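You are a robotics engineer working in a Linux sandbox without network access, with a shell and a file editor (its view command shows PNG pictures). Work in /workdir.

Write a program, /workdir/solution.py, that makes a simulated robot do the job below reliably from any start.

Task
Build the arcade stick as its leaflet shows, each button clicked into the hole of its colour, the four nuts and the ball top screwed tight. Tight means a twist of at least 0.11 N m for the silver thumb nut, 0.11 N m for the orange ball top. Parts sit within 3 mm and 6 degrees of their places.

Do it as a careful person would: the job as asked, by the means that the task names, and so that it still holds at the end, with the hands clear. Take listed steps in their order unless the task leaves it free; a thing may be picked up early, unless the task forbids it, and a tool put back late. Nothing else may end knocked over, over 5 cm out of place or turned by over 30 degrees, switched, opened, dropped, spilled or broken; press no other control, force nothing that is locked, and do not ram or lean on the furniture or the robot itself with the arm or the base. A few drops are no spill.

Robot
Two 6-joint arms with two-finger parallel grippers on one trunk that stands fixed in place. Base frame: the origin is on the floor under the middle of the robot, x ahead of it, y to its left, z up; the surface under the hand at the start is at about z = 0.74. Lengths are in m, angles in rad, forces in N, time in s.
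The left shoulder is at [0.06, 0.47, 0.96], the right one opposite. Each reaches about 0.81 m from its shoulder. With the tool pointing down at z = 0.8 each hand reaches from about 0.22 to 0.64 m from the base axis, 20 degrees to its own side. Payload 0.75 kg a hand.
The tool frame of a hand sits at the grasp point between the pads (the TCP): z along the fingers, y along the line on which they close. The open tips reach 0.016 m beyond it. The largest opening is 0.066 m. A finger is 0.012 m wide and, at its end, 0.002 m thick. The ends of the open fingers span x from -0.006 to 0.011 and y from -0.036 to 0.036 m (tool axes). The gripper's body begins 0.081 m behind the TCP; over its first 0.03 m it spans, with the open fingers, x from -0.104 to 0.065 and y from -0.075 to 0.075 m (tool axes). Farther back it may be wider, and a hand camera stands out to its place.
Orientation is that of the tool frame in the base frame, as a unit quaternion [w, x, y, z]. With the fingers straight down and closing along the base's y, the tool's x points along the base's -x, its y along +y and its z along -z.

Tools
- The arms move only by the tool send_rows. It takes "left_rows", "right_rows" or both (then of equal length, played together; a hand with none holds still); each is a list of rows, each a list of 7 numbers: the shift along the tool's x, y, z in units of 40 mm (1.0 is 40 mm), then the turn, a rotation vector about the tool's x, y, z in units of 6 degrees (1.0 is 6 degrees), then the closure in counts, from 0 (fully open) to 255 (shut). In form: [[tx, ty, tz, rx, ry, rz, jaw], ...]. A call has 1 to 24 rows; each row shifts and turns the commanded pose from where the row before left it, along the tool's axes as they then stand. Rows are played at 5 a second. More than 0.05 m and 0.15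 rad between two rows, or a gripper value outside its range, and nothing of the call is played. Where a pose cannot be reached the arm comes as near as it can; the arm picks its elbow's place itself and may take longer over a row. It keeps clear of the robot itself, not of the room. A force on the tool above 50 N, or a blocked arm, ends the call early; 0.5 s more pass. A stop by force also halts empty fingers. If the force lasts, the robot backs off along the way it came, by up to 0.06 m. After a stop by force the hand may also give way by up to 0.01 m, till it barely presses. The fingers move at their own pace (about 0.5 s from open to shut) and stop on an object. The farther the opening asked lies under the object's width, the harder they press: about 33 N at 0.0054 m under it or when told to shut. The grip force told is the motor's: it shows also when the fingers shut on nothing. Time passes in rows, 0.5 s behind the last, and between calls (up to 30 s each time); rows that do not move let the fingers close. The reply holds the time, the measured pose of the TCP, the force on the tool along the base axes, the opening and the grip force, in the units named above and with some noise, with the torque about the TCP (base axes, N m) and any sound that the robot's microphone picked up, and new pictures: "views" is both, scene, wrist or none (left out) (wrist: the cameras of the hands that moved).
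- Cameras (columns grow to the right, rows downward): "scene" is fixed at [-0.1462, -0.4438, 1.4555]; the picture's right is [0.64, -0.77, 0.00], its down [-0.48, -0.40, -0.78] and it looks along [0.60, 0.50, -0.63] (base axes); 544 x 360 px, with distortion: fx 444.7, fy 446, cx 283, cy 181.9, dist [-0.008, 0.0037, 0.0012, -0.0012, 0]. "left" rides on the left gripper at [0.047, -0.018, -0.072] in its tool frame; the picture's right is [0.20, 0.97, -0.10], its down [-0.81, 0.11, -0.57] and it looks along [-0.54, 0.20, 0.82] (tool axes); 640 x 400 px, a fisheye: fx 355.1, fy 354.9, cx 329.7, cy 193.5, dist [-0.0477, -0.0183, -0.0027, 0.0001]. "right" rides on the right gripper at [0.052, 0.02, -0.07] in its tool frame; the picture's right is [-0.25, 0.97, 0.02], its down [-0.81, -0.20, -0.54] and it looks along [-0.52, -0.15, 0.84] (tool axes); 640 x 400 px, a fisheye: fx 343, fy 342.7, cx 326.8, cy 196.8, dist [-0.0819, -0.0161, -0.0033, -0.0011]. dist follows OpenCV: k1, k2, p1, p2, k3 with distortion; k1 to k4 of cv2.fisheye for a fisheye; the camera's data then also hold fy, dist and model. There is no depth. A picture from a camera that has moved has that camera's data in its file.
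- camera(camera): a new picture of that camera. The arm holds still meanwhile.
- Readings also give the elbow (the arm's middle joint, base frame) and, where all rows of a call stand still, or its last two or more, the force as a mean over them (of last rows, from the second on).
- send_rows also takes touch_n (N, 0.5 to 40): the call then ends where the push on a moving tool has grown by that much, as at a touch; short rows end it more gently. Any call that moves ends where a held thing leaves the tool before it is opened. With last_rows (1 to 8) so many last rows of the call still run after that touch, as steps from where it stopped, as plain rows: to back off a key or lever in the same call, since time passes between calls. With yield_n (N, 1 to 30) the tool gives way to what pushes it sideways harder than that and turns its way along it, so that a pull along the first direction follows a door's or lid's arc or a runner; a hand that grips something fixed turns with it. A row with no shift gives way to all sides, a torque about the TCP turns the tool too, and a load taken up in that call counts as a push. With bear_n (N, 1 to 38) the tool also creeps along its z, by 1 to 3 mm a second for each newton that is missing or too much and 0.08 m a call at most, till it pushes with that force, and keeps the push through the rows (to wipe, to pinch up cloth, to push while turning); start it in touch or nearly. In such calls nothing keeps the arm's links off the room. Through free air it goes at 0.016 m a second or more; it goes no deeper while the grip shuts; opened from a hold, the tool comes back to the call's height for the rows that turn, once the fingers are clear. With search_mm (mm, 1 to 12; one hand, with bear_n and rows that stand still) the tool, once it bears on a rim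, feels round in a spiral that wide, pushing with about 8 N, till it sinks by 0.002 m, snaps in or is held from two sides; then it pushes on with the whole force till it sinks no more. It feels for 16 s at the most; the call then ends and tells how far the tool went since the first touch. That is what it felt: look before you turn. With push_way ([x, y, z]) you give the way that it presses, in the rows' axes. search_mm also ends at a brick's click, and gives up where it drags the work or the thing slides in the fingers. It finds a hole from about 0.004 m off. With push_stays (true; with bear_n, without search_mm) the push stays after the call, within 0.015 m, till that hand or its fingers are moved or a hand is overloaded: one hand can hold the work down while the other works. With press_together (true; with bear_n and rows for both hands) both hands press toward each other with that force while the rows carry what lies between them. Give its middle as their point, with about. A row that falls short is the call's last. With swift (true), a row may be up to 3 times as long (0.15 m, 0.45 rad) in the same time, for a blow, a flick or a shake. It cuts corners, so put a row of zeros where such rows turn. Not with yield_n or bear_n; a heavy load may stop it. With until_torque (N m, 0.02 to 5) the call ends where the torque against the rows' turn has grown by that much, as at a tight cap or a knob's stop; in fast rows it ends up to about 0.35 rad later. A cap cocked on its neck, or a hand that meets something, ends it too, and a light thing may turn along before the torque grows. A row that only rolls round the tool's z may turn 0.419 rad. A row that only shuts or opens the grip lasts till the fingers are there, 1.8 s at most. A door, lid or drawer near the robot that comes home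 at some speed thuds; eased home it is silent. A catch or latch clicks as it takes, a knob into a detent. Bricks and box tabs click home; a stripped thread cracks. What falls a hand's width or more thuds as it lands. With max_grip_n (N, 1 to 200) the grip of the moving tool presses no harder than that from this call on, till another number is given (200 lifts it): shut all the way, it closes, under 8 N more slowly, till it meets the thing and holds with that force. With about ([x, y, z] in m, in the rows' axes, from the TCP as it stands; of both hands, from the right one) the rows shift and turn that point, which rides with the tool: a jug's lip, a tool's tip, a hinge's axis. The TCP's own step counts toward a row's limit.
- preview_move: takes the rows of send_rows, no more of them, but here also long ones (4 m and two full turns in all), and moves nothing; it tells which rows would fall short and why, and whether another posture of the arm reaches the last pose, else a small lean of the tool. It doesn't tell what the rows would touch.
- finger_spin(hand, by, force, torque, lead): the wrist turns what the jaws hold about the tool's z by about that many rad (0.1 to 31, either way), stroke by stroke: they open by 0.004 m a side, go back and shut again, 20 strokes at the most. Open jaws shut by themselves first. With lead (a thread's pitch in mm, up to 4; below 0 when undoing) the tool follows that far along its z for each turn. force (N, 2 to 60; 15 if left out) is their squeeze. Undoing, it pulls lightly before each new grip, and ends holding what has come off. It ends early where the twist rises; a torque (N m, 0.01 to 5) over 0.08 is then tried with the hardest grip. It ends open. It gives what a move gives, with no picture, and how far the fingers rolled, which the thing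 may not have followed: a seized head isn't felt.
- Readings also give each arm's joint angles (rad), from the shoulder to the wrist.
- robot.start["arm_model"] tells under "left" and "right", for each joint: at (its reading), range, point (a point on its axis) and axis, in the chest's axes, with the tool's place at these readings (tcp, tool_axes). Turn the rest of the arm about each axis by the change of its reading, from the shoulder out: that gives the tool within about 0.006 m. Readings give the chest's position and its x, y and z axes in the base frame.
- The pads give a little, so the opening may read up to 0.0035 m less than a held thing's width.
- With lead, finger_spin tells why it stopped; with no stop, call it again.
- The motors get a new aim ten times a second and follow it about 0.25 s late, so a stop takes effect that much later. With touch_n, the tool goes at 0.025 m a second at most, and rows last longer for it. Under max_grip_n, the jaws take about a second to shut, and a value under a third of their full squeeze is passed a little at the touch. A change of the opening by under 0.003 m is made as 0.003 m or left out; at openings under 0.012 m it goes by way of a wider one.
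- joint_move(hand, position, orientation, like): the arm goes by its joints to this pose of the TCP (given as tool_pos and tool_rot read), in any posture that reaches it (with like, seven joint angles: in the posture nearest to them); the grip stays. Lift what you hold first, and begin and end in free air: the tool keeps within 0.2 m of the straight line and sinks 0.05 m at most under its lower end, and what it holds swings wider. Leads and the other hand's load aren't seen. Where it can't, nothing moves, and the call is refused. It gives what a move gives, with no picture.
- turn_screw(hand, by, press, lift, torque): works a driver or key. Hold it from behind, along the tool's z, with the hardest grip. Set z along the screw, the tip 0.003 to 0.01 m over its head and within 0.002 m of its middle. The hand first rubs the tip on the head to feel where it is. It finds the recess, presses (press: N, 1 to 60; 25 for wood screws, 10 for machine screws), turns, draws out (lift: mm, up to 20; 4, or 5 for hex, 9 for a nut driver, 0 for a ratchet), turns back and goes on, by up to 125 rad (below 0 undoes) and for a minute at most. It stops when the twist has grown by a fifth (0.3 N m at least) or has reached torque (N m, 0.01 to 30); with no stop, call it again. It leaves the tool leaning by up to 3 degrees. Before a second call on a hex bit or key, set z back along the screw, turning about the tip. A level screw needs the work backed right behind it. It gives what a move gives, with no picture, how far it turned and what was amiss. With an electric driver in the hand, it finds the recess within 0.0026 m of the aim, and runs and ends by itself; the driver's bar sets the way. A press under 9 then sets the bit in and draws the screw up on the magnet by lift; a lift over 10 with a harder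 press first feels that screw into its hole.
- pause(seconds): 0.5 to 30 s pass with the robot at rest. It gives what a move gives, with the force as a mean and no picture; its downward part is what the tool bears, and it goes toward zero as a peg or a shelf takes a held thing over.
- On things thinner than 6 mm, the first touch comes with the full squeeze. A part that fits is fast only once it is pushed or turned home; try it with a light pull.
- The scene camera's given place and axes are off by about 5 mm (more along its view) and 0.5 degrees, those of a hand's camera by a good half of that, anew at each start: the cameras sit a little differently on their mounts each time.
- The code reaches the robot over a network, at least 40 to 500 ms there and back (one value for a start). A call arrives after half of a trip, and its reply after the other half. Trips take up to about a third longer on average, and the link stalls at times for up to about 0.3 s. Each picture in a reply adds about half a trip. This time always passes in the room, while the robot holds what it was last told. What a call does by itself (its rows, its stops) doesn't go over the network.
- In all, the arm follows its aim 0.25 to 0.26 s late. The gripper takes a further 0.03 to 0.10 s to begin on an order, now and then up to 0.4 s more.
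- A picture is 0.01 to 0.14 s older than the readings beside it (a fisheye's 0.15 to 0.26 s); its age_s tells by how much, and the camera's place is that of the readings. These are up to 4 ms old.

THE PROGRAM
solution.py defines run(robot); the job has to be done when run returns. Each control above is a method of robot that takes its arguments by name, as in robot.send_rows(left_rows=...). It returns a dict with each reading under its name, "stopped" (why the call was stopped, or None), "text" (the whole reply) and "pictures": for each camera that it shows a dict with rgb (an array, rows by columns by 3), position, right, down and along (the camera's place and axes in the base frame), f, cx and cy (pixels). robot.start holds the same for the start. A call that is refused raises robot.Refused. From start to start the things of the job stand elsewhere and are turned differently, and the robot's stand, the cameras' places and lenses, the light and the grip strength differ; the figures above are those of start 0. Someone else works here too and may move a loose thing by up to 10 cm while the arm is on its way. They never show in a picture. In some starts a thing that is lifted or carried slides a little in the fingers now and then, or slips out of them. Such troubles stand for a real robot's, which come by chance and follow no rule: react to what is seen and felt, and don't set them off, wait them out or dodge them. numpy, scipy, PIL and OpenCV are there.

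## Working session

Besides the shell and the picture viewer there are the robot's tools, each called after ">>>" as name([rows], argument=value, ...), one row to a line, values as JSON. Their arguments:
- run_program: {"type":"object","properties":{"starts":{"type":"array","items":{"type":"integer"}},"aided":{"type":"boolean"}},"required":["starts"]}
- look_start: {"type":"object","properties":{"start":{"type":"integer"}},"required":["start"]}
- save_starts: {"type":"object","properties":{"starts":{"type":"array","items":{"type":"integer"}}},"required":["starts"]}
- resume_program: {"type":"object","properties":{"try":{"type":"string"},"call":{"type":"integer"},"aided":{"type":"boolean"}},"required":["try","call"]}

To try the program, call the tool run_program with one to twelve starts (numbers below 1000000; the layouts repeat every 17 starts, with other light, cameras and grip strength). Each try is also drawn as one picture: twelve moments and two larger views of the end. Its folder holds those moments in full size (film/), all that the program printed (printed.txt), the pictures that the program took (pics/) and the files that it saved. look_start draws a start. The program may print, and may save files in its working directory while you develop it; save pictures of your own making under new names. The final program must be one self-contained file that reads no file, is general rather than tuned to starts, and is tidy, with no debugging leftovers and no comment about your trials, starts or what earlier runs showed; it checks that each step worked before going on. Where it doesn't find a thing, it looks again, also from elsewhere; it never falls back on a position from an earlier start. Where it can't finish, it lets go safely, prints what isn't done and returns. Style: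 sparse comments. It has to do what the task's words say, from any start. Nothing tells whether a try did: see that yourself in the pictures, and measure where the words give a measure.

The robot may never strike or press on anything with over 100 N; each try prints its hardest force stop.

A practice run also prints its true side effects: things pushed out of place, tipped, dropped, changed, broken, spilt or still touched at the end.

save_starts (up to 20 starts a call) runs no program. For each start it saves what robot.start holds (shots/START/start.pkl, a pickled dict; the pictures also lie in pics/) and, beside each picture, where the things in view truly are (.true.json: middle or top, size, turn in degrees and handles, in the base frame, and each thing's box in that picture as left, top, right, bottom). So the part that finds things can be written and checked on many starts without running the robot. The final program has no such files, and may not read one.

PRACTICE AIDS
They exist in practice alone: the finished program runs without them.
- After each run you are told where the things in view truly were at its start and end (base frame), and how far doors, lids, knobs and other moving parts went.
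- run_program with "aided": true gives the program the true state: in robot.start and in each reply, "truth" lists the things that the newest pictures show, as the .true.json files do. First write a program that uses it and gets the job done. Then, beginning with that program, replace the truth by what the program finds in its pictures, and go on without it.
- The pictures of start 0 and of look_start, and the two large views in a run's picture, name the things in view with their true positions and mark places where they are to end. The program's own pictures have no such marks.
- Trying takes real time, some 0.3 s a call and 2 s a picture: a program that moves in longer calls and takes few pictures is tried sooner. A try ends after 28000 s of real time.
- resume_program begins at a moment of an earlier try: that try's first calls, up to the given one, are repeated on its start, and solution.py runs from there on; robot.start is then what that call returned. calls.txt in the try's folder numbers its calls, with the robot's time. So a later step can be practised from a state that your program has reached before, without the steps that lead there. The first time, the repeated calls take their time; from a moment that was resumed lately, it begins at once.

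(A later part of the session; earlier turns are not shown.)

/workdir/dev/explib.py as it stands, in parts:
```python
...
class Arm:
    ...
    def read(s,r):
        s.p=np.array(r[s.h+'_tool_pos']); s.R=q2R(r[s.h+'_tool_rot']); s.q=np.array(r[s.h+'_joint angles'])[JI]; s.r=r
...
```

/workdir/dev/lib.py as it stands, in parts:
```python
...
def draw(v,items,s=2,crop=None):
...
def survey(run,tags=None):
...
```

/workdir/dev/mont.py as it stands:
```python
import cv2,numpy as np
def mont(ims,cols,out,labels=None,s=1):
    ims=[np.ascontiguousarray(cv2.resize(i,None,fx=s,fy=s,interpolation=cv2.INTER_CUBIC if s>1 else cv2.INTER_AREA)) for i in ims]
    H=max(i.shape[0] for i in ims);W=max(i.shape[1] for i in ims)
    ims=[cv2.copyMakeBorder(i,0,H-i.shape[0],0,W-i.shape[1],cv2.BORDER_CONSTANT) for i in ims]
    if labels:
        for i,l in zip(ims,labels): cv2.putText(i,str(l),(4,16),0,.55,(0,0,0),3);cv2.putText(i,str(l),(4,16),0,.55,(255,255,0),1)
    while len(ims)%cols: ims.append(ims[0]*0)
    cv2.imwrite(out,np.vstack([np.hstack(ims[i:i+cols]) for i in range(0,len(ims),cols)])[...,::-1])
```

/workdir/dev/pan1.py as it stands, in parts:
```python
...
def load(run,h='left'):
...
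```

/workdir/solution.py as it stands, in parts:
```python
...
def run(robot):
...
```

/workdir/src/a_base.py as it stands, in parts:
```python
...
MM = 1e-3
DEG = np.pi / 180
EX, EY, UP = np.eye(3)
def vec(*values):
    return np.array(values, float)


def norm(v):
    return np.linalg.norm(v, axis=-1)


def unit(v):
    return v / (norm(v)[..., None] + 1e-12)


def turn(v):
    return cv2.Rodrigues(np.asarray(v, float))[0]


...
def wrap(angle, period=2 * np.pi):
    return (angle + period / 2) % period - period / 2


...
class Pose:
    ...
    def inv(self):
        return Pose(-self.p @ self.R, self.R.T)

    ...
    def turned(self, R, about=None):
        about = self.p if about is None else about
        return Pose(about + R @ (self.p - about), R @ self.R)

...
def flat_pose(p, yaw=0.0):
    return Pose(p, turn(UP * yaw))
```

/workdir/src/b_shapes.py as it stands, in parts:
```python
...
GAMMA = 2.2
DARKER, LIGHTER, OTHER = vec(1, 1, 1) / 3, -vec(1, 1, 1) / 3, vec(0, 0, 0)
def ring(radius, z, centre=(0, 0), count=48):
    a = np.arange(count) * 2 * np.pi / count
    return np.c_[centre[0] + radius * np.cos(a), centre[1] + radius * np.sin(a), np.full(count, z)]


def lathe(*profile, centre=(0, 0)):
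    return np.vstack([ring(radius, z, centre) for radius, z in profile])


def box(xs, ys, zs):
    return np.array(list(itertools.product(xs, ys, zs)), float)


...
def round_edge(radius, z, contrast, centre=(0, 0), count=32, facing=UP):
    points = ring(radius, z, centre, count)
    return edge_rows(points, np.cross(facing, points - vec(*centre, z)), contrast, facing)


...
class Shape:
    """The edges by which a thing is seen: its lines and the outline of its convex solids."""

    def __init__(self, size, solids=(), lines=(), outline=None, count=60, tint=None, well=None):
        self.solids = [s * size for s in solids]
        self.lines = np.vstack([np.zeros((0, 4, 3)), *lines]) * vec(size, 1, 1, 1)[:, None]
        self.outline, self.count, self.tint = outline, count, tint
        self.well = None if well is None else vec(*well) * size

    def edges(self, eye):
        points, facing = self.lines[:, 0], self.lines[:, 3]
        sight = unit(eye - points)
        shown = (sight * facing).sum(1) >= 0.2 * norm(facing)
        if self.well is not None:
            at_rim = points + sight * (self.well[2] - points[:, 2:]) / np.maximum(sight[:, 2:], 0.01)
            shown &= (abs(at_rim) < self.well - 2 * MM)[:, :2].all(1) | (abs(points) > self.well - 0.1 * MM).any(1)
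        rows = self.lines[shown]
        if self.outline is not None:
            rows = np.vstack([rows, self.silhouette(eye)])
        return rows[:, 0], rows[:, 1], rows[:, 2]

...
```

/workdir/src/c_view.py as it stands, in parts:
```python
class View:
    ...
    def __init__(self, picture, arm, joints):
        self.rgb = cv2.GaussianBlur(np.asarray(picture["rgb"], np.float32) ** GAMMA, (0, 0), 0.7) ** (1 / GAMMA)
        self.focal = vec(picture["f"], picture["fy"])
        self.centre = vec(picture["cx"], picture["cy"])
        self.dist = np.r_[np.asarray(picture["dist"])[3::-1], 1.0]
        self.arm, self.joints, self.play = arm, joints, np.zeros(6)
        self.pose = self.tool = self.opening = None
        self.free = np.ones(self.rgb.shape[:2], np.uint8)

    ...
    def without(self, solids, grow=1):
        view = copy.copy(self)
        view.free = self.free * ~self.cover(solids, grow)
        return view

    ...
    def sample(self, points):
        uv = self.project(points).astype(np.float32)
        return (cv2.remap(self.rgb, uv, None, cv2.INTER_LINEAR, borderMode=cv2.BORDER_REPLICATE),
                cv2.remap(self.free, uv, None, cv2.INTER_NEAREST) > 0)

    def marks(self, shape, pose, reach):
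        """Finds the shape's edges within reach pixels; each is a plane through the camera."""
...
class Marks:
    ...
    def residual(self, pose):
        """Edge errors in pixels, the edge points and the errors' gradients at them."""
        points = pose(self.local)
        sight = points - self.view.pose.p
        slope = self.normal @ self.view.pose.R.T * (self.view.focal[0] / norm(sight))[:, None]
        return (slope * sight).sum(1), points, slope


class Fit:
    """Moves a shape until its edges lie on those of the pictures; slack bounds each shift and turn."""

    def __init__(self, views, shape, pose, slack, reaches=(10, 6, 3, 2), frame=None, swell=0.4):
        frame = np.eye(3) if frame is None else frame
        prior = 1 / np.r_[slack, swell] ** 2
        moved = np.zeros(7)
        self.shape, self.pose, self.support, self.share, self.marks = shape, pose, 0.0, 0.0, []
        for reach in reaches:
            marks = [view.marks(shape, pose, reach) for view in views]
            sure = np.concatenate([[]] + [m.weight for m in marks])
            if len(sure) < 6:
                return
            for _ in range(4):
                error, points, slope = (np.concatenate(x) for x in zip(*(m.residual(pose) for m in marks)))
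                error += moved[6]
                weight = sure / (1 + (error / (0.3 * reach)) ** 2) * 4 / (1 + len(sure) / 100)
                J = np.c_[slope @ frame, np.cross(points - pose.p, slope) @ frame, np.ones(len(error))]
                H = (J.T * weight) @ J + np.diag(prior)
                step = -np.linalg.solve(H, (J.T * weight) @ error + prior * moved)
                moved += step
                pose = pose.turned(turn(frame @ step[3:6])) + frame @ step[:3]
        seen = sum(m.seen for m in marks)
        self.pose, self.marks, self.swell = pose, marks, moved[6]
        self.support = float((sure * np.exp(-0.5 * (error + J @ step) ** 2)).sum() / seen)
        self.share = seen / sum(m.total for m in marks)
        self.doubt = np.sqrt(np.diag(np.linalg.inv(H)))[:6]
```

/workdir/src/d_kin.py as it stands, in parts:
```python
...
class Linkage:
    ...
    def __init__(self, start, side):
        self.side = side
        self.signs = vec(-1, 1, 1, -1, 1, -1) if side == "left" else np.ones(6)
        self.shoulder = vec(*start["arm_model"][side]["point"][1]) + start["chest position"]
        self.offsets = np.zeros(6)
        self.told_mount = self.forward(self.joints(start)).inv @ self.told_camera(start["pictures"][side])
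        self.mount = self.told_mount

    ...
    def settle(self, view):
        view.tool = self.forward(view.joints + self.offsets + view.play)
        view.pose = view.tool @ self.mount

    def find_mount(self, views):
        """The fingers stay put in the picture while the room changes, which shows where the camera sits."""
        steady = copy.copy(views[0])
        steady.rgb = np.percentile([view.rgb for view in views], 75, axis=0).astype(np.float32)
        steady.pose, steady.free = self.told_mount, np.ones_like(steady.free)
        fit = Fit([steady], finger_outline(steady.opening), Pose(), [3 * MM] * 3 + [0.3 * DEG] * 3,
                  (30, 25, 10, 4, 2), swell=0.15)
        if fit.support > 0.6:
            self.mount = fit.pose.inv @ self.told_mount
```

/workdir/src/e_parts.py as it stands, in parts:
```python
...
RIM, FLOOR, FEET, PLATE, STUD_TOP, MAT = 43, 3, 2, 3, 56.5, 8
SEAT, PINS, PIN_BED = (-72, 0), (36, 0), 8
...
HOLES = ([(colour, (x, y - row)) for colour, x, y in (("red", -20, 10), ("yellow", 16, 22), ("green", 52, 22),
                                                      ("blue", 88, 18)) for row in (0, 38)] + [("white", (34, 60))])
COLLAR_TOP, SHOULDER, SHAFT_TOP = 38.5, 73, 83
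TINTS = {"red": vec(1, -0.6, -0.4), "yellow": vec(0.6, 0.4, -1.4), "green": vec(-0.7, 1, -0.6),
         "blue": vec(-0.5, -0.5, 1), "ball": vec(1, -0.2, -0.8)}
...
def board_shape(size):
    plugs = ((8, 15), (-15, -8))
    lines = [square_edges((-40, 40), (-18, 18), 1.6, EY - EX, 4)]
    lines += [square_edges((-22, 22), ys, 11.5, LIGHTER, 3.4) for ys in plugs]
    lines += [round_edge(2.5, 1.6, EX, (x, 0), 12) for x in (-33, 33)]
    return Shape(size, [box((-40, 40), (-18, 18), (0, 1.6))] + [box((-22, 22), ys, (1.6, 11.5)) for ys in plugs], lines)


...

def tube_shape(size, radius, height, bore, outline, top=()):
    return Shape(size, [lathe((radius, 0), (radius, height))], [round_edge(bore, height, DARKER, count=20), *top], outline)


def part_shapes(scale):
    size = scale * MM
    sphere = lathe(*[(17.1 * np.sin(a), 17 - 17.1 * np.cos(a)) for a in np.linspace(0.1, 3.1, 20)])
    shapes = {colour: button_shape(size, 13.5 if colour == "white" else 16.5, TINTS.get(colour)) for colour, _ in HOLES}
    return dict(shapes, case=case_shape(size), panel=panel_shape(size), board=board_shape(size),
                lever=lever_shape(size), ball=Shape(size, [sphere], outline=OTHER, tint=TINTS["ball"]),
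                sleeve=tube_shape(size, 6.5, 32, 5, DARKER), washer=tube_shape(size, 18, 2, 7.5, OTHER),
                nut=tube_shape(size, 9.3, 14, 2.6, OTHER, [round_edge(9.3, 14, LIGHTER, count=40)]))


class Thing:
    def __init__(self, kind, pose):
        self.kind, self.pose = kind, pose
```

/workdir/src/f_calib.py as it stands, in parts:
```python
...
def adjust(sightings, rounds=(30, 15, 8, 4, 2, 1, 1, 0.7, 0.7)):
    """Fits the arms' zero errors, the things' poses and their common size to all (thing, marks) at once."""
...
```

View /workdir/v/a.png

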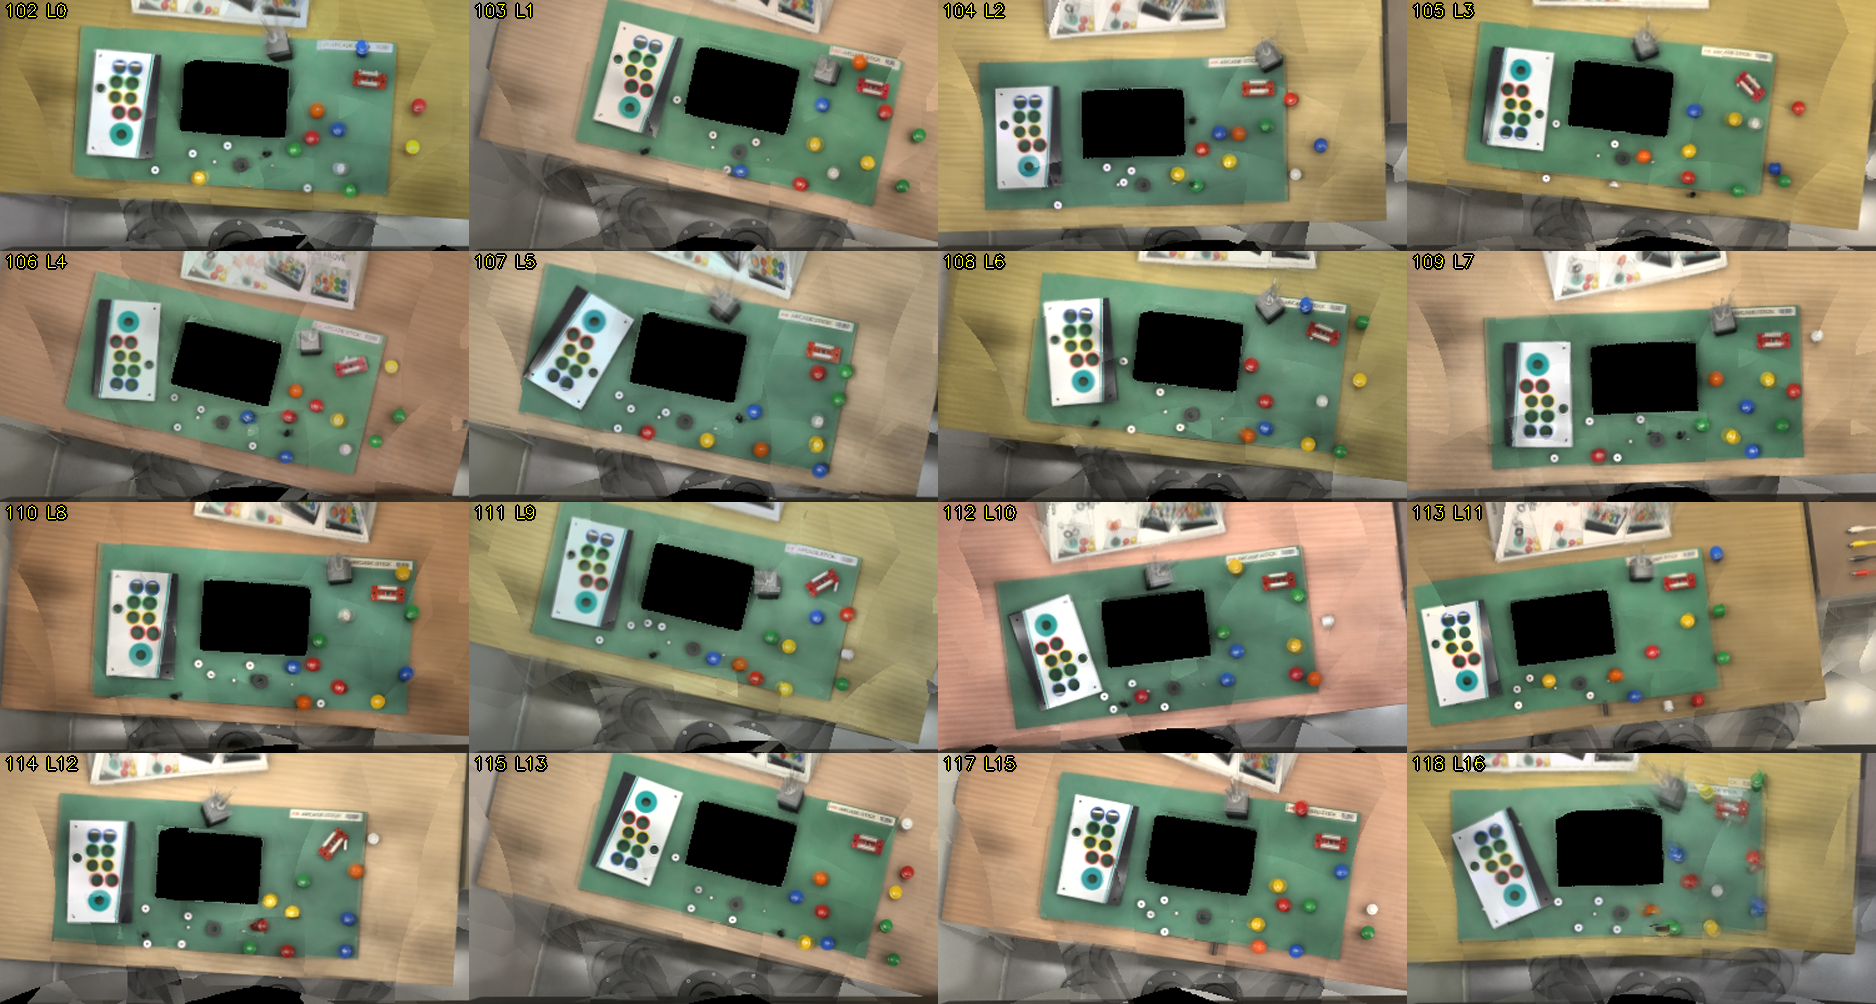

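View /workdir/v/b.png

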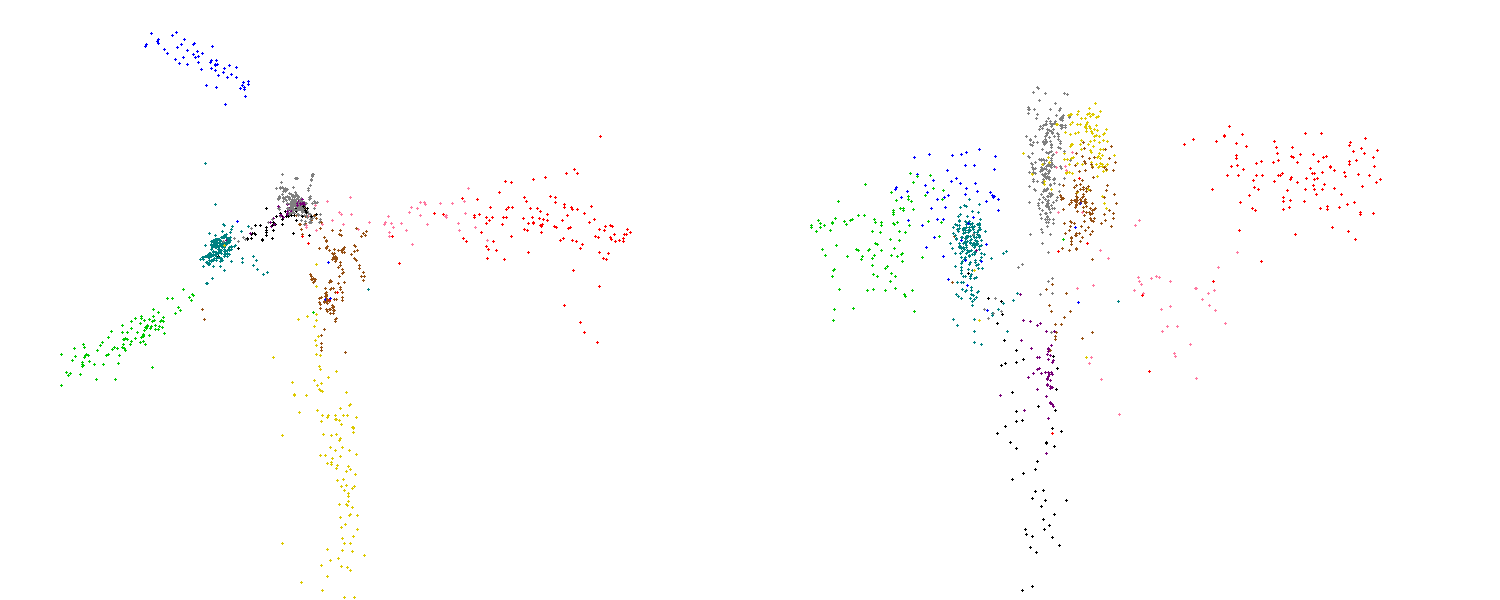

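```bash
cd /workdir; python3 - <<'E'
s=open('src/e_parts.py').read()
s=s.replace('''def tube_shape(size, radius, height, bore, outline, top=()):
    return Shape(size, [lathe((radius, 0), (radius, height))], [round_edge(bore, height, DARKER, count=20), *top], outline)
''','''def tube_shape(size, radius, height, bore, outline, rim=None):
    lines = []
    for z, facing in ((height, UP), (0, -UP)):
        lines.append(round_edge(bore, z, DARKER, count=20, facing=facing))
        if rim is not None:
            lines.append(round_edge(radius, z, rim, count=40, facing=facing))
    return Shape(size, [lathe((radius, 0), (radius, height))], lines, outline)
''').replace("OTHER, [round_edge(9.3, 14, LIGHTER, count=40)]))","OTHER, OTHER))")
s=s[:s.index('class Thing')]+'''class Thing:
    def __init__(self, kind, pose, shapes):
        self.kind, self.pose, self.shapes = kind, pose, shapes
        self.seat = None

    @property
    def shape(self):
        return self.shapes[self.kind]

    @property
    def solids(self):
        return [self.pose(solid) for solid in self.shape.solids]

    @property
    def middle(self):
        return self.pose(self.shape.middle)
'''
s=s.replace('TINTS = {','''PARTS = {"board": 1, "lever": 1, "ball": 1, "red": 2, "yellow": 2, "green": 2, "blue": 2,
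         "washer": 1, "white": 1, "sleeve": 1, "nut": 4}
BUTTONS = ("red", "yellow", "green", "blue", "white")
TINTS = {''')
open('src/e_parts.py','w').write(s)
s=open('src/b_shapes.py').read()
s=s.replace('''        self.well = None''','''        points = np.vstack(self.solids or [self.lines[:, 0]])
        self.radius, self.height = norm(points[:, :2]).max(), points[:, 2].max()
        self.middle = UP * self.height / 2
        self.well = None''')
open('src/b_shapes.py','w').write(s)
s=open('src/c_view.py').read()
s=s.replace('''        self.rgb = cv2.GaussianBlur(np.asarray(picture["rgb"], np.float32) ** GAMMA, (0, 0), 0.7) ** (1 / GAMMA)''','''        self.rgb = cv2.GaussianBlur(np.float32(picture["rgb"] * arm.gain) ** GAMMA, (0, 0), 0.7) ** (1 / GAMMA)''')
open('src/c_view.py','w').write(s)
s=open('src/d_kin.py').read()
s=s.replace("        self.offsets = np.zeros(6)\n","        self.offsets, self.gain = np.zeros(6), np.ones(3)\n")
open('src/d_kin.py','w').write(s)
E
cat > src/g_find.py <<'E'


MAT_COLOUR = vec(100, 140, 114)
BENCH_MIDDLE, BENCH_HALF = vec(0.46, 0.08, 0.748), (0.3, 0.62)


def grid(half_x, half_y, pitch):
    xs, ys = (np.arange(-round(half / pitch), round(half / pitch) + 1) * pitch for half in (half_x, half_y))
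    return np.stack(np.meshgrid(xs, ys, [0.0]), -1)[:, :, 0]


def ramp(x, low, high):
    return np.clip((x - low) / (high - low), 0, 1)


def tones(rgb):
    """Redness, blueness and brightness on a log scale."""
    red, green, blue = np.moveaxis(np.log(rgb + 8), -1, 0)
    return red - green, blue - green, np.log((rgb.max(-1) + 8) / 148)


def likeness(kind, rgb):
    red, blue, light = tones(rgb)
    if kind == "mat":
        return ramp(red, -0.12, -0.22) * ramp(light, -1.1, -0.8)
    if kind in ("red", "board"):
        return ramp(red, 0.35, 0.6) * ramp(blue, -0.65, -0.4)
    if kind == "ball":
        return ramp(red, 0.3, 0.45) * ramp(blue, -0.35, -0.6)
    if kind == "yellow":
        return ramp(abs(red - 0.15), 0.35, 0.25) * ramp(blue, -0.45, -0.85)
    if kind == "green":
        return ramp(red, -0.36, -0.55) * ramp(blue, -0.24, -0.42)
    if kind == "blue":
        return ramp(blue, 0.15, 0.35)
    if kind == "case":
        return ramp(light, -0.2, -0.45) * ramp(np.ptp(rgb, axis=-1), 30, 17)
    if kind == "panel":
        return ramp(rgb.min(-1), 110, 140) * ramp(np.hypot(red, blue), 0.3, 0.18)
    if kind in ("sleeve", "washer"):
        return ramp(light, -0.3, -1.0 if kind == "sleeve" else -0.6) * ramp(np.ptp(rgb, axis=-1), 36, 18)
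    grey = ramp(np.hypot(red, blue), 0.3, 0.05)
    return grey if kind == "lever" else grey * ramp(light, -0.6, 0.3)


def match(view, kind, pattern, pitch, pose, span, yaws):
    """Slides and turns a flat pattern about a pose to where the picture agrees with it best."""
    half = np.array(pattern.shape[::-1]) // 2 * pitch
    plane = grid(half[0] + span, half[1] + span, pitch)
    best = (-np.inf, pose)
    for yaw in yaws:
        frame = pose.turned(turn(UP * yaw))
        rgb, free = view.sample(frame(plane))
        score = cv2.matchTemplate(np.float32((2 * likeness(kind, rgb) - 1) * free), np.float32(pattern), cv2.TM_CCORR)
        row, column = np.unravel_index(score.argmax(), score.shape)
        if score.max() > best[0]:
            best = (score.max(), Pose(frame(plane[row, column] + vec(*half, 0)), frame.R))
    return best[1]


def pattern_of(kind, pitch):
    plane = grid(140, 95, pitch)[..., :2]
    x, y = abs(plane[..., 0]), plane[..., 1]
    if kind == "case":
        return np.where((x < 123) & (abs(y) < 78), 1.0, np.where((x > 129) | (abs(y) > 84), -1.5, 0.0))
    pattern = np.where((x < 125) & (y < 80) & (y > -50), 1.0, -1.0)
    for place, radius in [(SEAT, 25)] + [(place, 12 if colour == "white" else 18) for colour, place in HOLES]:
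        pattern[norm(plane - place) < radius] = -1.5
    return pattern


def spot(view, thing, span, swing):
    """Fits the case or the panel in one picture, up to span and swing away from where it is believed to be."""
    size, pose = thing.shape.radius / np.hypot(125, 80), thing.pose + thing.shape.middle
    for pitch, step in ((6, 8 * DEG), (3, 2 * DEG)):
        yaws = np.arange(-round(swing / step), round(swing / step) + 1) * step
        pose = match(view, thing.kind, pattern_of(thing.kind, pitch), pitch * size, pose, span, yaws)
        span, swing = 12 * MM, 6 * DEG
    poses = [pose + -thing.shape.middle]
    if thing.kind == "case":
        poses.append(poses[0].turned(turn(UP * np.pi)))
    reaches = (16, 10, 6, 4, 3, 2) if thing.kind == "case" else (6, 6, 4, 3, 2)
    return max((Fit([view], thing.shape, pose, [0.02] * 3 + [0.08] * 3, reaches) for pose in poses), key=merit)


def merit(fit):
    return fit.support * min(fit.share / 0.6, 1)


def mosaic(views, plane):
    total, weights = 0, 1e-9
    for view in views:
        rgb, free = view.sample(plane)
        sight = view.pose.p - plane
        weight = free * sight[..., 2] ** 6 / norm(sight) ** 8
        total, weights = total + rgb * weight[..., None], weights + weight
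    return (total + 1e-9 * MAT_COLOUR) / weights[..., None]


def outside(points, solid):
    """How far points lie outside a convex solid, seen from above."""
    corners = cv2.convexHull(np.float32(solid[:, :2]))[:, 0]
    normals = unit((np.roll(corners, -1, 0) - corners) @ np.array([[0, -1], [1, 0]]))
    return (points[..., :2] @ normals.T - (corners * normals).sum(1)).max(-1)


def resting_poses(kind, shape, place):
    """The ways in which a part can rest about a place: first standing, then fallen over."""
    yaws = {"board": range(0, 180, 30), "lever": range(0, 90, 30)}.get(kind, (0,))
    yield [flat_pose(place, yaw * DEG) for yaw in yaws]
    if kind in BUTTONS + ("nut", "sleeve"):
        tilt, span = (84, 360) if kind in BUTTONS else (90, 180)
        turns = [turn(UP * yaw * DEG) @ turn(EY * tilt * DEG) for yaw in range(0, span, 30)]
        turns += [turn(EY * np.pi)] * (kind in BUTTONS)
        points = np.vstack(shape.solids)
        yield [Pose(place - R @ shape.middle * vec(1, 1, 0) - UP * (points @ R[2]).min(), R) for R in turns]


def best_views(views, point, radius, count):
    rim = (ring(radius, 0, count=12) + point)[None]
    scores = [view.sample(rim)[1].mean() ** 3 / norm(view.pose.p - point) for view in views]
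    return [views[i] for i in np.argsort(scores)[::-1][:count] if scores[i] > 0.4 * max(scores)]


class World:
    """What the pictures have shown: the things, their common size and where the mat is bare."""

    def __init__(self):
        self.scale, self.shapes, self.things = 1.0, {}, []
        self.resize(0.965)
        self.case = Thing("case", flat_pose(BENCH_MIDDLE + 0.04 * EX, -np.pi / 2), self.shapes)
        self.panel = Thing("panel", flat_pose(BENCH_MIDDLE + vec(0.02, 0.2, 0.014)), self.shapes)
        self.ground = grid(*BENCH_HALF, 3 * MM) + BENCH_MIDDLE * vec(1, 1, 0)
        self.bare, self.seen = np.zeros((2,) + self.ground.shape[:2])

    @property
    def size(self):
        return self.scale * MM

    @property
    def level(self):
        return self.case.pose.p[2] - FEET * self.size

    def resize(self, factor):
        self.scale *= factor
        self.shapes.update(part_shapes(self.scale))

    def of_kind(self, kind):
        return [thing for thing in self.things if thing.kind == kind]

    def clear_view(self, view, thing=None):
        """The view without what other things hide."""
        point = None if thing is None else thing.middle
        others = [other for other in self.things if other is not thing]
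        if point is not None:
            line = point + unit(view.pose.p - point) * np.arange(0.01, 0.2, 0.005)[:, None]
            others = [other for other in others if other.seat is None and any(
                ((outside(line, solid) < thing.shape.radius) & (line[:, 2] < solid[:, 2].max() + 0.01)).any()
                and outside(point, solid) > 0 for solid in other.solids)]
        return view.without([solid for other in others for solid in other.solids])

    def note_ground(self, view):
        plane = self.ground + UP * (self.level + 3 * MM)
        rgb, free = self.clear_view(view).sample(plane)
        weight = free / norm(view.pose.p - plane) ** 2
        self.bare += weight * likeness("mat", rgb)
        self.seen += weight

    def find_big(self, views, thing, span):
        swing = 48 * DEG if thing is self.case else np.pi
        fit = max((spot(view, thing, span, swing) for view in views), key=merit)
        if merit(fit) > 0.5:
            thing.pose = flat_pose(fit.pose.p, fit.pose.yaw)
        return merit(fit) > 0.5

    def calibrate(self, views, rough=False):
        sightings = []
        for view, thing in itertools.product(views, self.things):
            big = thing in (self.case, self.panel)
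            if rough:
                fit = spot(view, thing, 0.04, 8 * DEG)
            elif big:
                fit = Fit([view], thing.shape, thing.pose, [5 * MM] * 3 + [0.02] * 3, (10, 6, 3, 2))
            else:
                fit = Fit([view], thing.shape, thing.pose, [3 * MM] * 3 + [0.01] * 3, (5, 2))
            if fit.support > 0.6 and fit.share > (0.25 if big else 0.85):
                sightings.append((thing, fit.marks[0]))
        self.resize(adjust(sightings))
        for view in views:
            view.arm.settle(view)

    def find_parts(self, views, plane, kinds=tuple(PARTS)):
        """Adds those missing parts of these kinds that rest on the plane."""
        views = [self.clear_view(view) for view in views]
        pitch = norm(plane[0, 1] - plane[0, 0])
        pictures = {height: mosaic(views, plane + UP * height * MM) for height in (12, 33)}
        for kind in kinds:
            shape = self.shapes[kind]
            like = np.float32(likeness(kind, pictures[33 if kind == "lever" else 12]))
            spread = shape.radius / pitch
            score = cv2.GaussianBlur(like, (0, 0), 0.55 * spread) - cv2.GaussianBlur(like, (0, 0), 1.6 * spread)
            peaks = (score == ndimage.maximum_filter(score, int(spread) * 2 + 1)) & (score > 0.05)
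            places = [place for place in plane[peaks][np.argsort(-score[peaks])] if self.vacant(place, kind)]
            missing = PARTS[kind] - len(self.of_kind(kind))
            fits = []
            for place in places[:missing + 10]:
                if sum(merit(fit) > 0.75 for fit in fits) < missing:
                    fits.append(self.fit_resting(views, kind, place))
            for fit in sorted(fits, key=merit, reverse=True):
                if merit(fit) > 0.5 and len(self.of_kind(kind)) < PARTS[kind] and self.vacant(fit.pose(shape.middle), kind):
                    self.things.append(Thing(kind, fit.pose, self.shapes))
                    self.things[-1].merit = merit(fit)
                elif DEBUG and merit(fit) > 0.45: print('   rej', kind, round(merit(fit), 2), (fit.pose.p / MM).round())

    def vacant(self, place, kind):
        room = min(0.6 * self.shapes[kind].radius, 8 * MM)
        return all(outside(place, np.vstack(thing.solids)) > room for thing in self.things)

    def fit_resting(self, views, kind, place):
        shape = self.shapes[kind]
        views = best_views(views, place + UP * 12 * MM, min(shape.radius, 0.02), 4)
        slack, reaches = [8 * MM] * 3 + [0.03, 0.03, 0.5], (12, 8, 5, 3, 2)[kind in ("nut", "sleeve"):]
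        fits = []
        for poses in resting_poses(kind, shape, place):
            fits += [Fit(views, shape, pose, slack, reaches) for pose in poses]
            if max(map(merit, fits)) > 0.75:
                break
        return max(fits, key=merit)


def balance(arm, views):
    """Scales a camera's colours so that the mat has its usual green."""
    plane = grid(0.15, 0.3, 5 * MM) + BENCH_MIDDLE
    pixels = np.vstack([rgb[free] for rgb, free in (view.sample(plane) for view in views)])
    red, blue, light = tones(pixels)
    arm.gain = MAT_COLOUR / np.median(pixels[(red + blue < -0.25) & (red < -0.08) & (light > -0.9)], axis=0)
    for view in views:
        view.rgb *= np.float32(arm.gain)
E
sed -i 's/frame=None, swell=0.4/frame=None, swell=0.2/' src/c_view.py
cd dev; sed -i '1a DEBUG=True' lib.py; cat > stageb.py <<'E'
from lib import *
RUNS=[os.path.basename(d) for d in sorted(glob.glob('/workdir/runs/00[89]*'))]
KIND=dict(encoder='board',lever='lever',control='panel',shaft='sleeve',dust='washer',silver='nut',red='red',yellow='yellow',green='green',blue='blue',small='white')
def stage(run):
    S,A,V=survey(run); t0=time.time(); W=World()
    for a in A.values(): balance(a,[v for v in V if v.arm is a])
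    ok=W.find_big(V,W.case,.22),W.find_big(V,W.panel,.25); W.things+=[W.case,W.panel]
    W.calibrate(V,True); W.calibrate(V); t1=time.time()
    pl=grid(*BENCH_HALF,2*MM)+vec(*BENCH_MIDDLE[:2],W.level)
    W.find_parts(V,pl,list(PARTS)[:7]); W.calibrate(V); pl[...,2]=W.level; W.find_parts(V,pl); W.calibrate(V)
    e=[];msg=[]
    for t in S['truth']:
        k=KIND[t['name'].split()[0]]; c=sorted(W.of_kind(k),key=lambda h:norm(h.middle-t['centre']))
        if not c or norm(c[0].middle-t['centre'])>.012: msg.append(('MISS',k,t['centre'],t['tilt'])); continue
        e.append((c[0].middle-t['centre'])/MM); ti=np.arccos(c[0].pose.R[2,2])/DEG
        if abs(ti-t['tilt'])>4 or t['tilt']: msg.append((k,round(ti),t['tilt']))
    print(run[-3:],ok,len(W.things),f'{W.scale:.3f}',np.mean(e,0),np.std(e,0),round(W.level/MM-np.mean(e,0)[2]-np.median([t['foot_top_z'][0] for t in S['truth']])/MM,1),msg,[(t.kind,round(float(t.merit),2)) for t in W.things[2:] if t.merit<.7],round(t1-t0),round(time.time()-t1),flush=True)
    for v in V: W.note_ground(v)
    return S,A,V,W
if __name__=='__main__':
    for r in RUNS:
        if len(sys.argv)>1 and r[-3:] not in sys.argv: continue
        D=stage(r)
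        for v in D[2]: v.rgb=v.rgb.astype(np.float16)
        pickle.dump(D,open(f'/tmp/b{r[-3:]}.pkl','wb'))
E
rm /tmp/a1*.pkl; export OMP_NUM_THREADS=1; time (python3 stageb.py 102 103 104 105 106 107 108 109 > /tmp/o1 2>&1 & python3 stageb.py 110 111 112 113 114 115 117 118 >/tmp/o2 2>&1; wait); cat /tmp/o1 /tmp/o2
```

```text
   rej red 0.47 [ 562. -254.  761.]
   rej yellow 0.5 [738. -20. 779.]
   rej white 0.52 [710. -92. 756.]
   rej white 0.52 [ 654. -297.  741.]
   rej white 0.5 [752. 315. 771.]
   rej white 0.47 [309. -95. 762.]
102 (True, True) 20 0.991 [-2.8   0.01  0.8 ] [0.39 0.32 0.37] -0.9 [] [('red', 0.62), ('green', 0.69), ('blue', 0.67), ('board', 0.54)] 7 20
   rej red 0.55 [ 729. -134.  780.]
   rej yellow 0.54 [ 730. -134.  780.]
103 (True, True) 20 0.963 [-4.95  3.31  2.63] [1.03 0.47 0.32] -0.5 [] [('yellow', 0.69), ('washer', 0.65)] 7 9
   rej nut 0.52 [615. -95. 747.]
   rej nut 0.51 [616. -60. 745.]
   rej nut 0.51 [686. 361. 746.]
   rej nut 0.5 [616. -18. 743.]
104 (True, True) 20 0.957 [ 2.   -0.13  0.39] [0.6  1.46 0.82] -0.3 [('blue', 6, 0)] [('green', 0.68), ('board', 0.56), ('washer', 0.67), ('nut', 0.69)] 7 11
   rej white 0.61 [775. 185. 749.]
   rej white 0.58 [763. 255. 746.]
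   rej white 0.53 [771. 333. 733.]
   rej white 0.51 [771. -80. 736.]
   rej white 0.47 [ 626. -228.  742.]
   rej nut 0.54 [319. 143. 731.]
   rej nut 0.52 [776. 201. 741.]
   rej nut 0.5 [ 636. -143.  741.]
   rej nut 0.49 [ 625. -229.  741.]
   rej nut 0.48 [765. 332. 741.]
105 (True, True) 19 0.930 [2.43 0.95 0.42] [0.63 0.75 0.52] -0.4 [('MISS', 'board', [0.552, -0.181, 0.75], 0), ('MISS', 'nut', [0.318, 0.142, 0.738], 90), ('blue', 84, 84)] [('blue', 0.68), ('nut', 0.56)] 7 14
   rej yellow 0.51 [ 664. -151.  787.]
106 (True, True) 20 0.931 [1.02 2.06 1.57] [0.24 0.34 0.46] -0.3 [] [('board', 0.51), ('lever', 0.67)] 7 8
   rej yellow 0.48 [706. -90. 774.]
   rej white 0.56 [ 586. -250.  745.]
   rej white 0.48 [ 614. -117.  748.]
107 (True, True) 20 0.998 [ 0.52 -1.41 -0.57] [1.37 0.94 0.45] -0.8 [] [('yellow', 0.61), ('green', 0.69), ('green', 0.68), ('blue', 0.7), ('washer', 0.7)] 7 13
   rej sleeve 0.66 [ 742. -227.  769.]
   rej sleeve 0.64 [ 748. -132.  773.]
108 (True, True) 19 0.976 [-5.16 -3.49  2.  ] [0.93 0.75 0.23] -0.6 [('MISS', 'washer', [0.372, 0.038, 0.761], 0), ('red', 4, 0), ('green', 85, 84)] [('board', 0.54)] 7 9
109 (True, True) 20 0.986 [0.84 4.5  2.15] [1.31 0.39 0.53] -0.9 [] [('lever', 0.57), ('ball', 0.68), ('yellow', 0.67), ('blue', 0.65), ('washer', 0.68)] 7 9
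Traceback (most recent call last):
  File "/workdir/dev/stageb.py", line 1, in <module>
    from lib import *
  File "/workdir/dev/lib.py", line 28, in <module>
    for _f in glob.glob('/workdir/v/[ab].png'): os.remove(_f)
                                                ~~~~~~~~~^^^^
FileNotFoundError: [Errno 2] No such file or directory: '/workdir/v/b.png'
real	2m33.738s
user	2m32.968s
sys	0m1.873s
```

```bash
cd /workdir; python3 - <<'E'
s=open('src/c_view.py').read()
s=s[:s.index('class Fit')]+'''class Fit:
    """Moves a shape until its edges lie on those of the pictures; slack bounds each shift and turn."""

    def __init__(self, views, shape, pose, slack, reaches=(10, 6, 3, 2), frame=None):
        frame = Pose(pose(shape.middle)) if frame is None else frame
        pivot, axes = pose.inv(frame.p), frame.R
        # After the pose come the edges' swell and, among several pictures, each one's own small shift.
        prior = 1 / np.r_[slack, 0.15, [(0.6 if len(views) > 1 else 0.001) * MM] * 3 * len(views)] ** 2
        moved = np.zeros(len(prior))
        self.pose, self.support, self.share, self.marks = pose, 0.0, 0.0, []
        for reach in reaches:
            marks = [view.marks(shape, pose, reach) for view in views]
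            sure = np.concatenate([[]] + [m.weight for m in marks])
            if len(sure) < 6:
                return
            source = np.repeat(np.eye(len(views)), [len(m.weight) for m in marks], axis=0)
            for _ in range(4):
                error, points, slope = (np.concatenate(x) for x in zip(*(m.residual(pose) for m in marks)))
                J = np.c_[slope @ axes, np.cross(points - pose(pivot), slope) @ axes, np.ones(len(error)),
                          (source[:, :, None] * slope[:, None]).reshape(len(error), -1)]
                error += J[:, 6:] @ moved[6:]
                weight = sure / (1 + (error / (0.3 * reach)) ** 2) * 6 / (1 + len(sure) / 100)
                H = (J.T * weight) @ J + np.diag(prior)
                step = -np.linalg.solve(H, (J.T * weight) @ error + prior * moved)
                moved += step
                pose = pose.turned(turn(axes @ step[3:6]), pose(pivot)) + axes @ step[:3]
        seen = sum(m.seen for m in marks)
        self.pose, self.marks = pose, marks
        self.support = float((sure * np.exp(-(error + J @ step) ** 2)).sum() / seen)
        self.share = seen / sum(m.total for m in marks)
        self.doubt = np.sqrt(np.diag(np.linalg.inv(H)))[:6]
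'''
open('src/c_view.py','w').write(s)
s=open('src/d_kin.py').read()
s=s.replace("(30, 25, 10, 4, 2), swell=0.15)","(30, 25, 10, 4, 2))")
open('src/d_kin.py','w').write(s)
s=open('src/b_shapes.py').read()
s=s.replace("tint=None, well=None):","tint=None, well=None, blinds=()):").replace('''        self.lines = np.vstack''','''        self.blinds = [np.array([b.min(0) + 0.1, b.max(0) - 0.1]) * size for b in blinds]
        self.lines = np.vstack''').replace('''        rows = self.lines[shown]''','''        for corners in self.blinds:
            passage = (corners[:, None] - points) / (sight + 1e-9)
            shown &= np.maximum(passage.min(0).max(1), 0) > passage.max(0).min(1)
        rows = self.lines[shown]''')
open('src/b_shapes.py','w').write(s)
s=open('src/e_parts.py').read()
s=s.replace('''    return Shape(size, [box((-40, 40), (-18, 18), (0, 1.6))] + [box((-22, 22), ys, (1.6, 11.5)) for ys in plugs], lines)''','''    blocks = [box((-22, 22), ys, (1.6, 11.5)) for ys in plugs]
    return Shape(size, [box((-40, 40), (-18, 18), (0, 1.6))] + blocks, lines, blinds=blocks)''').replace("1.6, EY - EX, 4)","1.6, OTHER, 4)").replace("18, 2, 7.5, OTHER)","18, 2, 7.5, DARKER)").replace("round_edge(bore, z, DARKER, count=20","round_edge(bore, z, DARKER if height > bore else OTHER, count=20")
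open('src/e_parts.py','w').write(s)
s=open('src/g_find.py').read()
s=s.replace('''            peaks = (score''','''            score *= np.where(self.backdrop.inv(plane)[..., 0] > 0, 0.3, 1)
            peaks = (score''')
a=s.index("            fits = []\n            for place"); b=s.index("    def vacant")
s=s[:a]+'''            found = []
            for place in places[:missing + 10]:
                if sum(grade > 0.7 for grade, _ in found) < missing:
                    found.append(self.fit_resting(views, kind, place))
            for grade, pose in sorted(found, key=first, reverse=True):
                if grade > 0.45 and len(self.of_kind(kind)) < PARTS[kind] and self.vacant(pose(shape.middle), kind):
                    self.things.append(Thing(kind, pose, self.shapes))
                    self.things[-1].merit = grade  # DEV
                elif grade > 0.35: print('   rej', kind, round(grade, 2), (pose.p / MM).round())  # DEV

    def find_backdrop(self, views):
        """The leaflet stands behind the mat's far edge."""
        plane = self.ground + UP * self.level
        mat = ndimage.binary_opening(likeness("mat", mosaic(views, plane)) > 0.7, iterations=5)
        mat &= (abs(self.case.pose.inv(plane)[..., :2]) < (0.42, 0.26)).all(-1)
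        points = plane[mat]
        angle = cv2.minAreaRect(np.float32(points[:, :2] / MM))[2] * DEG
        away = turn(UP * wrap(angle, np.pi / 2))
        self.backdrop = Pose(away[:, 0] * ((points @ away[:, 0]).max() + 25 * MM) + UP * self.level, away)

'''+s[b:]
a=s.index("        fits = []\n        for poses"); b=s.index("def balance")
s=s[:a]+'''        found = []
        for poses in resting_poses(kind, shape, place):
            for fit in (Fit(views, shape, pose, slack, reaches) for pose in poses):
                foot = min(fit.pose(solid)[:, 2].min() for solid in shape.solids)
                grounded = ramp(abs(foot - place[2]), 20 * MM, 12 * MM)
                found.append((merit(fit) * grounded * self.resemblance(views, kind, fit.pose), fit.pose))
            if max(map(first, found)) > 0.7:
                break
        return max(found, key=first)

    def resemblance(self, views, kind, pose):
        """Whether the colour inside the outline suits the kind, from 0 to 1."""
        solid = self.shapes[kind].solids[0]
        inner = pose(solid.mean(0) + (solid - solid.mean(0)) * vec(0.5, 0.7)[:, None, None])
        like = np.concatenate([[0]] + [likeness(kind, rgb)[free] for rgb, free in (v.sample(inner) for v in views)])
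        return ramp(like.mean(), 0, 0.15 if kind in ("nut", "white", "lever", "board") else 0.4)


'''+s[b:]
s=s.replace("return (total + 1e-9 * MAT_COLOUR) / weights[..., None]","return (total + 1e-9 * UNSEEN_COLOUR) / weights[..., None]").replace("MAT_COLOUR = vec(100, 140, 114)","MAT_COLOUR, UNSEEN_COLOUR = vec(100, 140, 114), vec(160, 135, 100)")
open('src/g_find.py','w').write(s)
s=open('src/a_base.py').read()
s=s.replace('''def norm(v)''','''def first(items):
    return items[0]


def norm(v)''')
open('src/a_base.py','w').write(s)
s=open('dev/lib.py').read().replace("for _f in glob.glob('/workdir/v/[ab].png'): os.remove(_f)","os.system('rm -f /workdir/v/[ab].png')")
open('dev/lib.py','w').write(s)
s=open('dev/stageb.py').read().replace("t1=time.time()","W.find_backdrop(V); t1=time.time()").replace("f'{W.scale:.3f}'","f'{W.scale:.3f}',round(W.backdrop.yaw/DEG),round(W.backdrop.inv(W.case.pose.p)[0]/MM)").replace("t.merit<.7","t.merit<.65")
open('dev/stageb.py','w').write(s)
E
cd dev; cat > allb.sh <<'E'
export OMP_NUM_THREADS=1; (python3 stageb.py 102 103 104 105 106 107 108 109 > /tmp/o1 2>&1 & python3 stageb.py 110 111 112 113 114 115 117 118 >/tmp/o2 2>&1; wait); cat /tmp/o1 /tmp/o2
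E
time bash allb.sh
```

```text
   rej board 0.39 [ 568. -263.  756.]
   rej board 0.37 [ 567. -262.  755.]
102 (True, True) 19 0.992 -4 -192 [-2.57  0.18  0.82] [0.37 0.35 0.41] -0.9 [('MISS', 'board', [0.571, -0.243, 0.762], 0)] [] 7 7
   rej nut 0.46 [356.  20. 751.]
   rej nut 0.45 [ 601. -393.  755.]
   rej nut 0.45 [ 647. -233.  733.]
   rej nut 0.45 [ 174. -445.  765.]
   rej nut 0.44 [ 610. -368.  752.]
   rej nut 0.42 [ 633. -283.  749.]
   rej nut 0.4 [ 694. -198.  751.]
   rej nut 0.37 [ 716. -138.  748.]
103 (True, True) 20 0.963 -13 -190 [-4.7   3.57  3.12] [1.12 0.49 0.35] -0.4 [('MISS', 'nut', [0.359, 0.019, 0.75], 0)] [('washer', 0.53), ('nut', 0.5)] 7 8
   rej nut 0.5 [613. -95. 750.]
   rej nut 0.47 [613. -59. 748.]
   rej nut 0.45 [615. -18. 744.]
   rej nut 0.38 [ 629. -549.  731.]
   rej nut 0.36 [ 565. -119.  742.]
   rej nut 0.35 [ 538. -129.  752.]
104 (True, True) 19 0.957 2 -187 [1.94 0.31 0.68] [0.54 0.64 0.46] -0.5 [('MISS', 'board', [0.546, -0.125, 0.752], 0), ('blue', 4, 0)] [('washer', 0.6), ('nut', 0.63)] 7 8
   rej board 0.36 [ 542. -193.  745.]
   rej nut 0.45 [315. 144. 740.]
   rej nut 0.44 [ 634. -143.  742.]
   rej nut 0.44 [ 632. -223.  743.]
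   rej nut 0.42 [ 638. -109.  744.]
   rej nut 0.36 [ 620. -200.  743.]
105 (True, True) 19 0.931 -7 -184 [2.6  1.01 0.21] [0.62 0.79 0.46] -0.3 [('MISS', 'board', [0.552, -0.181, 0.75], 0), ('MISS', 'nut', [0.318, 0.142, 0.738], 90), ('blue', 85, 84)] [('nut', 0.48)] 7 9
106 (True, True) 19 0.930 -13 -183 [1.01 2.   1.65] [0.25 0.34 0.46] -0.3 [('MISS', 'board', [0.483, -0.201, 0.755], 0)] [] 8 7
107 (True, True) 20 0.998 -12 -194 [ 0.58 -1.37 -0.72] [1.3  0.92 0.52] -0.8 [] [('board', 0.63)] 7 7
   rej board 0.38 [ 556. -298.  763.]
   rej board 0.37 [ 556. -298.  762.]
   rej sleeve 0.35 [ 161. -437.  763.]
108 (True, True) 19 0.976 -7 -192 [-4.98 -3.48  1.85] [0.91 0.72 0.33] -0.6 [('MISS', 'board', [0.568, -0.278, 0.765], 0), ('green', 85, 84)] [] 7 8
   rej board 0.42 [ 547. -252.  768.]
109 (True, True) 20 0.985 2 -193 [0.61 4.6  2.05] [1.24 0.39 0.56] -0.8 [] [('washer', 0.6)] 7 7
   rej board 0.44 [ 539. -304.  761.]
110 (True, True) 20 0.998 -4 -194 [0.24 3.39 1.04] [3.44 1.36 0.35] -0.9 [('MISS', 'washer', [0.333, 0.013, 0.758], 0)] [('board', 0.48), ('washer', 0.55)] 7 7
   rej board 0.44 [ 562. -195.  752.]
   rej red 0.42 [ 571. -216.  754.]
   rej white 0.44 [ 619. -285.  748.]
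   rej nut 0.44 [ 653. -129.  748.]
   rej nut 0.42 [ 613. -276.  748.]
111 (True, True) 20 0.959 -13 -187 [-4.83 -0.88  0.03] [0.41 0.48 0.53] -1.4 [] [('board', 0.45), ('washer', 0.56), ('white', 0.63)] 8 13
   rej white 0.55 [628. -51. 748.]
   rej white 0.44 [268.  95. 736.]
   rej white 0.41 [ 635. -113.  749.]
   rej white 0.41 [ 633. -114.  752.]
112 (True, True) 20 0.966 7 -188 [0.95 4.05 1.19] [1.15 0.56 0.42] -0.5 [('MISS', 'board', [0.569, -0.179, 0.758], 0)] [('board', 0.45), ('washer', 0.62), ('white', 0.64)] 7 11
   rej white 0.48 [646. -55. 741.]
   rej white 0.42 [622.  52. 754.]
   rej sleeve 0.35 [180. -37. 748.]
   rej nut 0.48 [628.  32. 751.]
   rej nut 0.45 [176. 529. 740.]
   rej nut 0.44 [637. -56. 753.]
   rej nut 0.41 [637. 414. 745.]
   rej nut 0.4 [624.  99. 750.]
   rej nut 0.4 [ 698. -438.  735.]
113 (True, True) 20 0.926 7 -181 [-0.01  1.91  1.17] [2.02 0.98 2.88] -0.2 [('MISS', 'sleeve', [0.263, 0.165, 0.739], 90), ('red', 84, 84), ('green', 83, 84)] [('washer', 0.59), ('white', 0.6), ('sleeve', 0.48)] 7 15
   rej board 0.39 [ 528. -146.  750.]
   rej board 0.43 [ 533. -149.  746.]
114 (True, True) 19 0.965 -4 -186 [-1.49  0.65 -0.94] [0.67 0.65 0.45] -0.8 [('MISS', 'board', [0.546, -0.156, 0.751], 0), ('nut', 4, 0)] [('washer', 0.62)] 7 7
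115 (True, True) 19 0.934 -14 -184 [ 4.4  -0.19  1.27] [0.53 0.44 0.61] -0.6 [('MISS', 'board', [0.538, -0.313, 0.758], 0), ('MISS', 'washer', [0.394, 0.002, 0.753], 0)] [('board', 0.45)] 7 7
   rej sleeve 0.41 [171. 152. 752.]
   rej sleeve 0.36 [207.  97. 751.]
117 (True, True) 20 0.959 -8 -187 [2.95 2.55 0.95] [2.48 1.32 0.37] -0.4 [('MISS', 'sleeve', [0.293, -0.024, 0.743], 90)] [('board', 0.52), ('sleeve', 0.46)] 7 7
   rej board 0.43 [ 621. -164.  750.]
   rej board 0.44 [ 619. -163.  751.]
118 (True, True) 19 0.990 2 -199 [-6.01  1.05  2.28] [1.13 0.77 0.44] -0.6 [('MISS', 'board', [0.628, -0.147, 0.753], 0)] [] 7 6
real	2m18.204s
user	4m18.380s
sys	0m3.823s
```

```bash
cd /workdir/dev; cat > insp.py <<'E'
from stageb import *
ims=[];lab=[]
for a in sys.argv[1:]:
    r,k,i=(a.split(':')+['0'])[:3]; S,A,V,W=pickle.load(open(f'/tmp/b{r}.pkl','rb'))
    for v in V: v.rgb=v.rgb.astype(np.float32)
    t=[t for t in S['truth'] if KIND[t['name'].split()[0]]==k]; t=max(t,key=lambda t:t['tilt']) if i=='t' else t[int(i)]
    e=[min((h.middle-u['centre'] for h in W.things),key=norm) for u in S['truth']]; off=np.median(e,0); sh=W.shapes[k]
    W.things=[h for h in W.things if h.kind!=k]; c=t['centre']+off
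    vs=best_views([W.clear_view(v) for v in V],c,min(sh.radius,.02),4); pl=vec(*c[:2],t['foot_top_z'][0]+off[2])
    ps=[flat_pose(pl,t['yaw']*DEG)] if t['tilt']<45 else list(resting_poses(k,sh,pl))[1]
    f=max((Fit(vs,sh,p,[.002]*3+[.03,.03,.3],(4,3,2)) for p in ps),key=merit); print(a,f.support,f.share,W.resemblance(vs,k,f.pose),(f.pose(sh.middle)-c)/MM,len(vs))
    for v in (vs*3)[:3]:
        h=max(sh.radius,.018)*1.3/norm(v.pose.p-c)*340; ims.append(cv2.resize(draw(v,[(sh,f.pose)],min(7,max(1,round(105/h))),(c,h)),(210,210))); lab.append(a)
mont(ims,9,'../v/a.png',lab)
E
python3 insp.py 102:board 106:board 115:board 115:washer 110:washer 105:nut:t 113:sleeve 117:sleeve 103:nut:1
```

```text
102:board 0.8601662103274174 0.9437984496124031 1.0 [ 0.37 -0.82 -0.61] 4
106:board 0.8165880547947714 0.9515503875968992 1.0 [-0.18 -0.22  0.13] 4
115:board 0.9197462046904379 0.9244186046511628 1.0 [ 0.69 -0.11  0.15] 4
115:washer 0.6165447234390281 1.0 1.0 [-0.51  0.67 -0.04] 4
110:washer 0.6855056489605068 0.9601449275362319 1.0 [-3.09 -0.23 -0.38] 4
105:nut:t 0.46589728496299243 1.0 1.0 [-0.29  0.39  0.35] 4
113:sleeve 0.87827579454549 1.0 1.0 [-1.48 -0.58 -0.35] 4
117:sleeve 0.9313795461871793 1.0 1.0 [-2.2  -1.35 -1.16] 4
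103:nut:1 0.6711117901803199 0.6819571865443425 1.0 [-1.07  0.14 -0.44] 3
```

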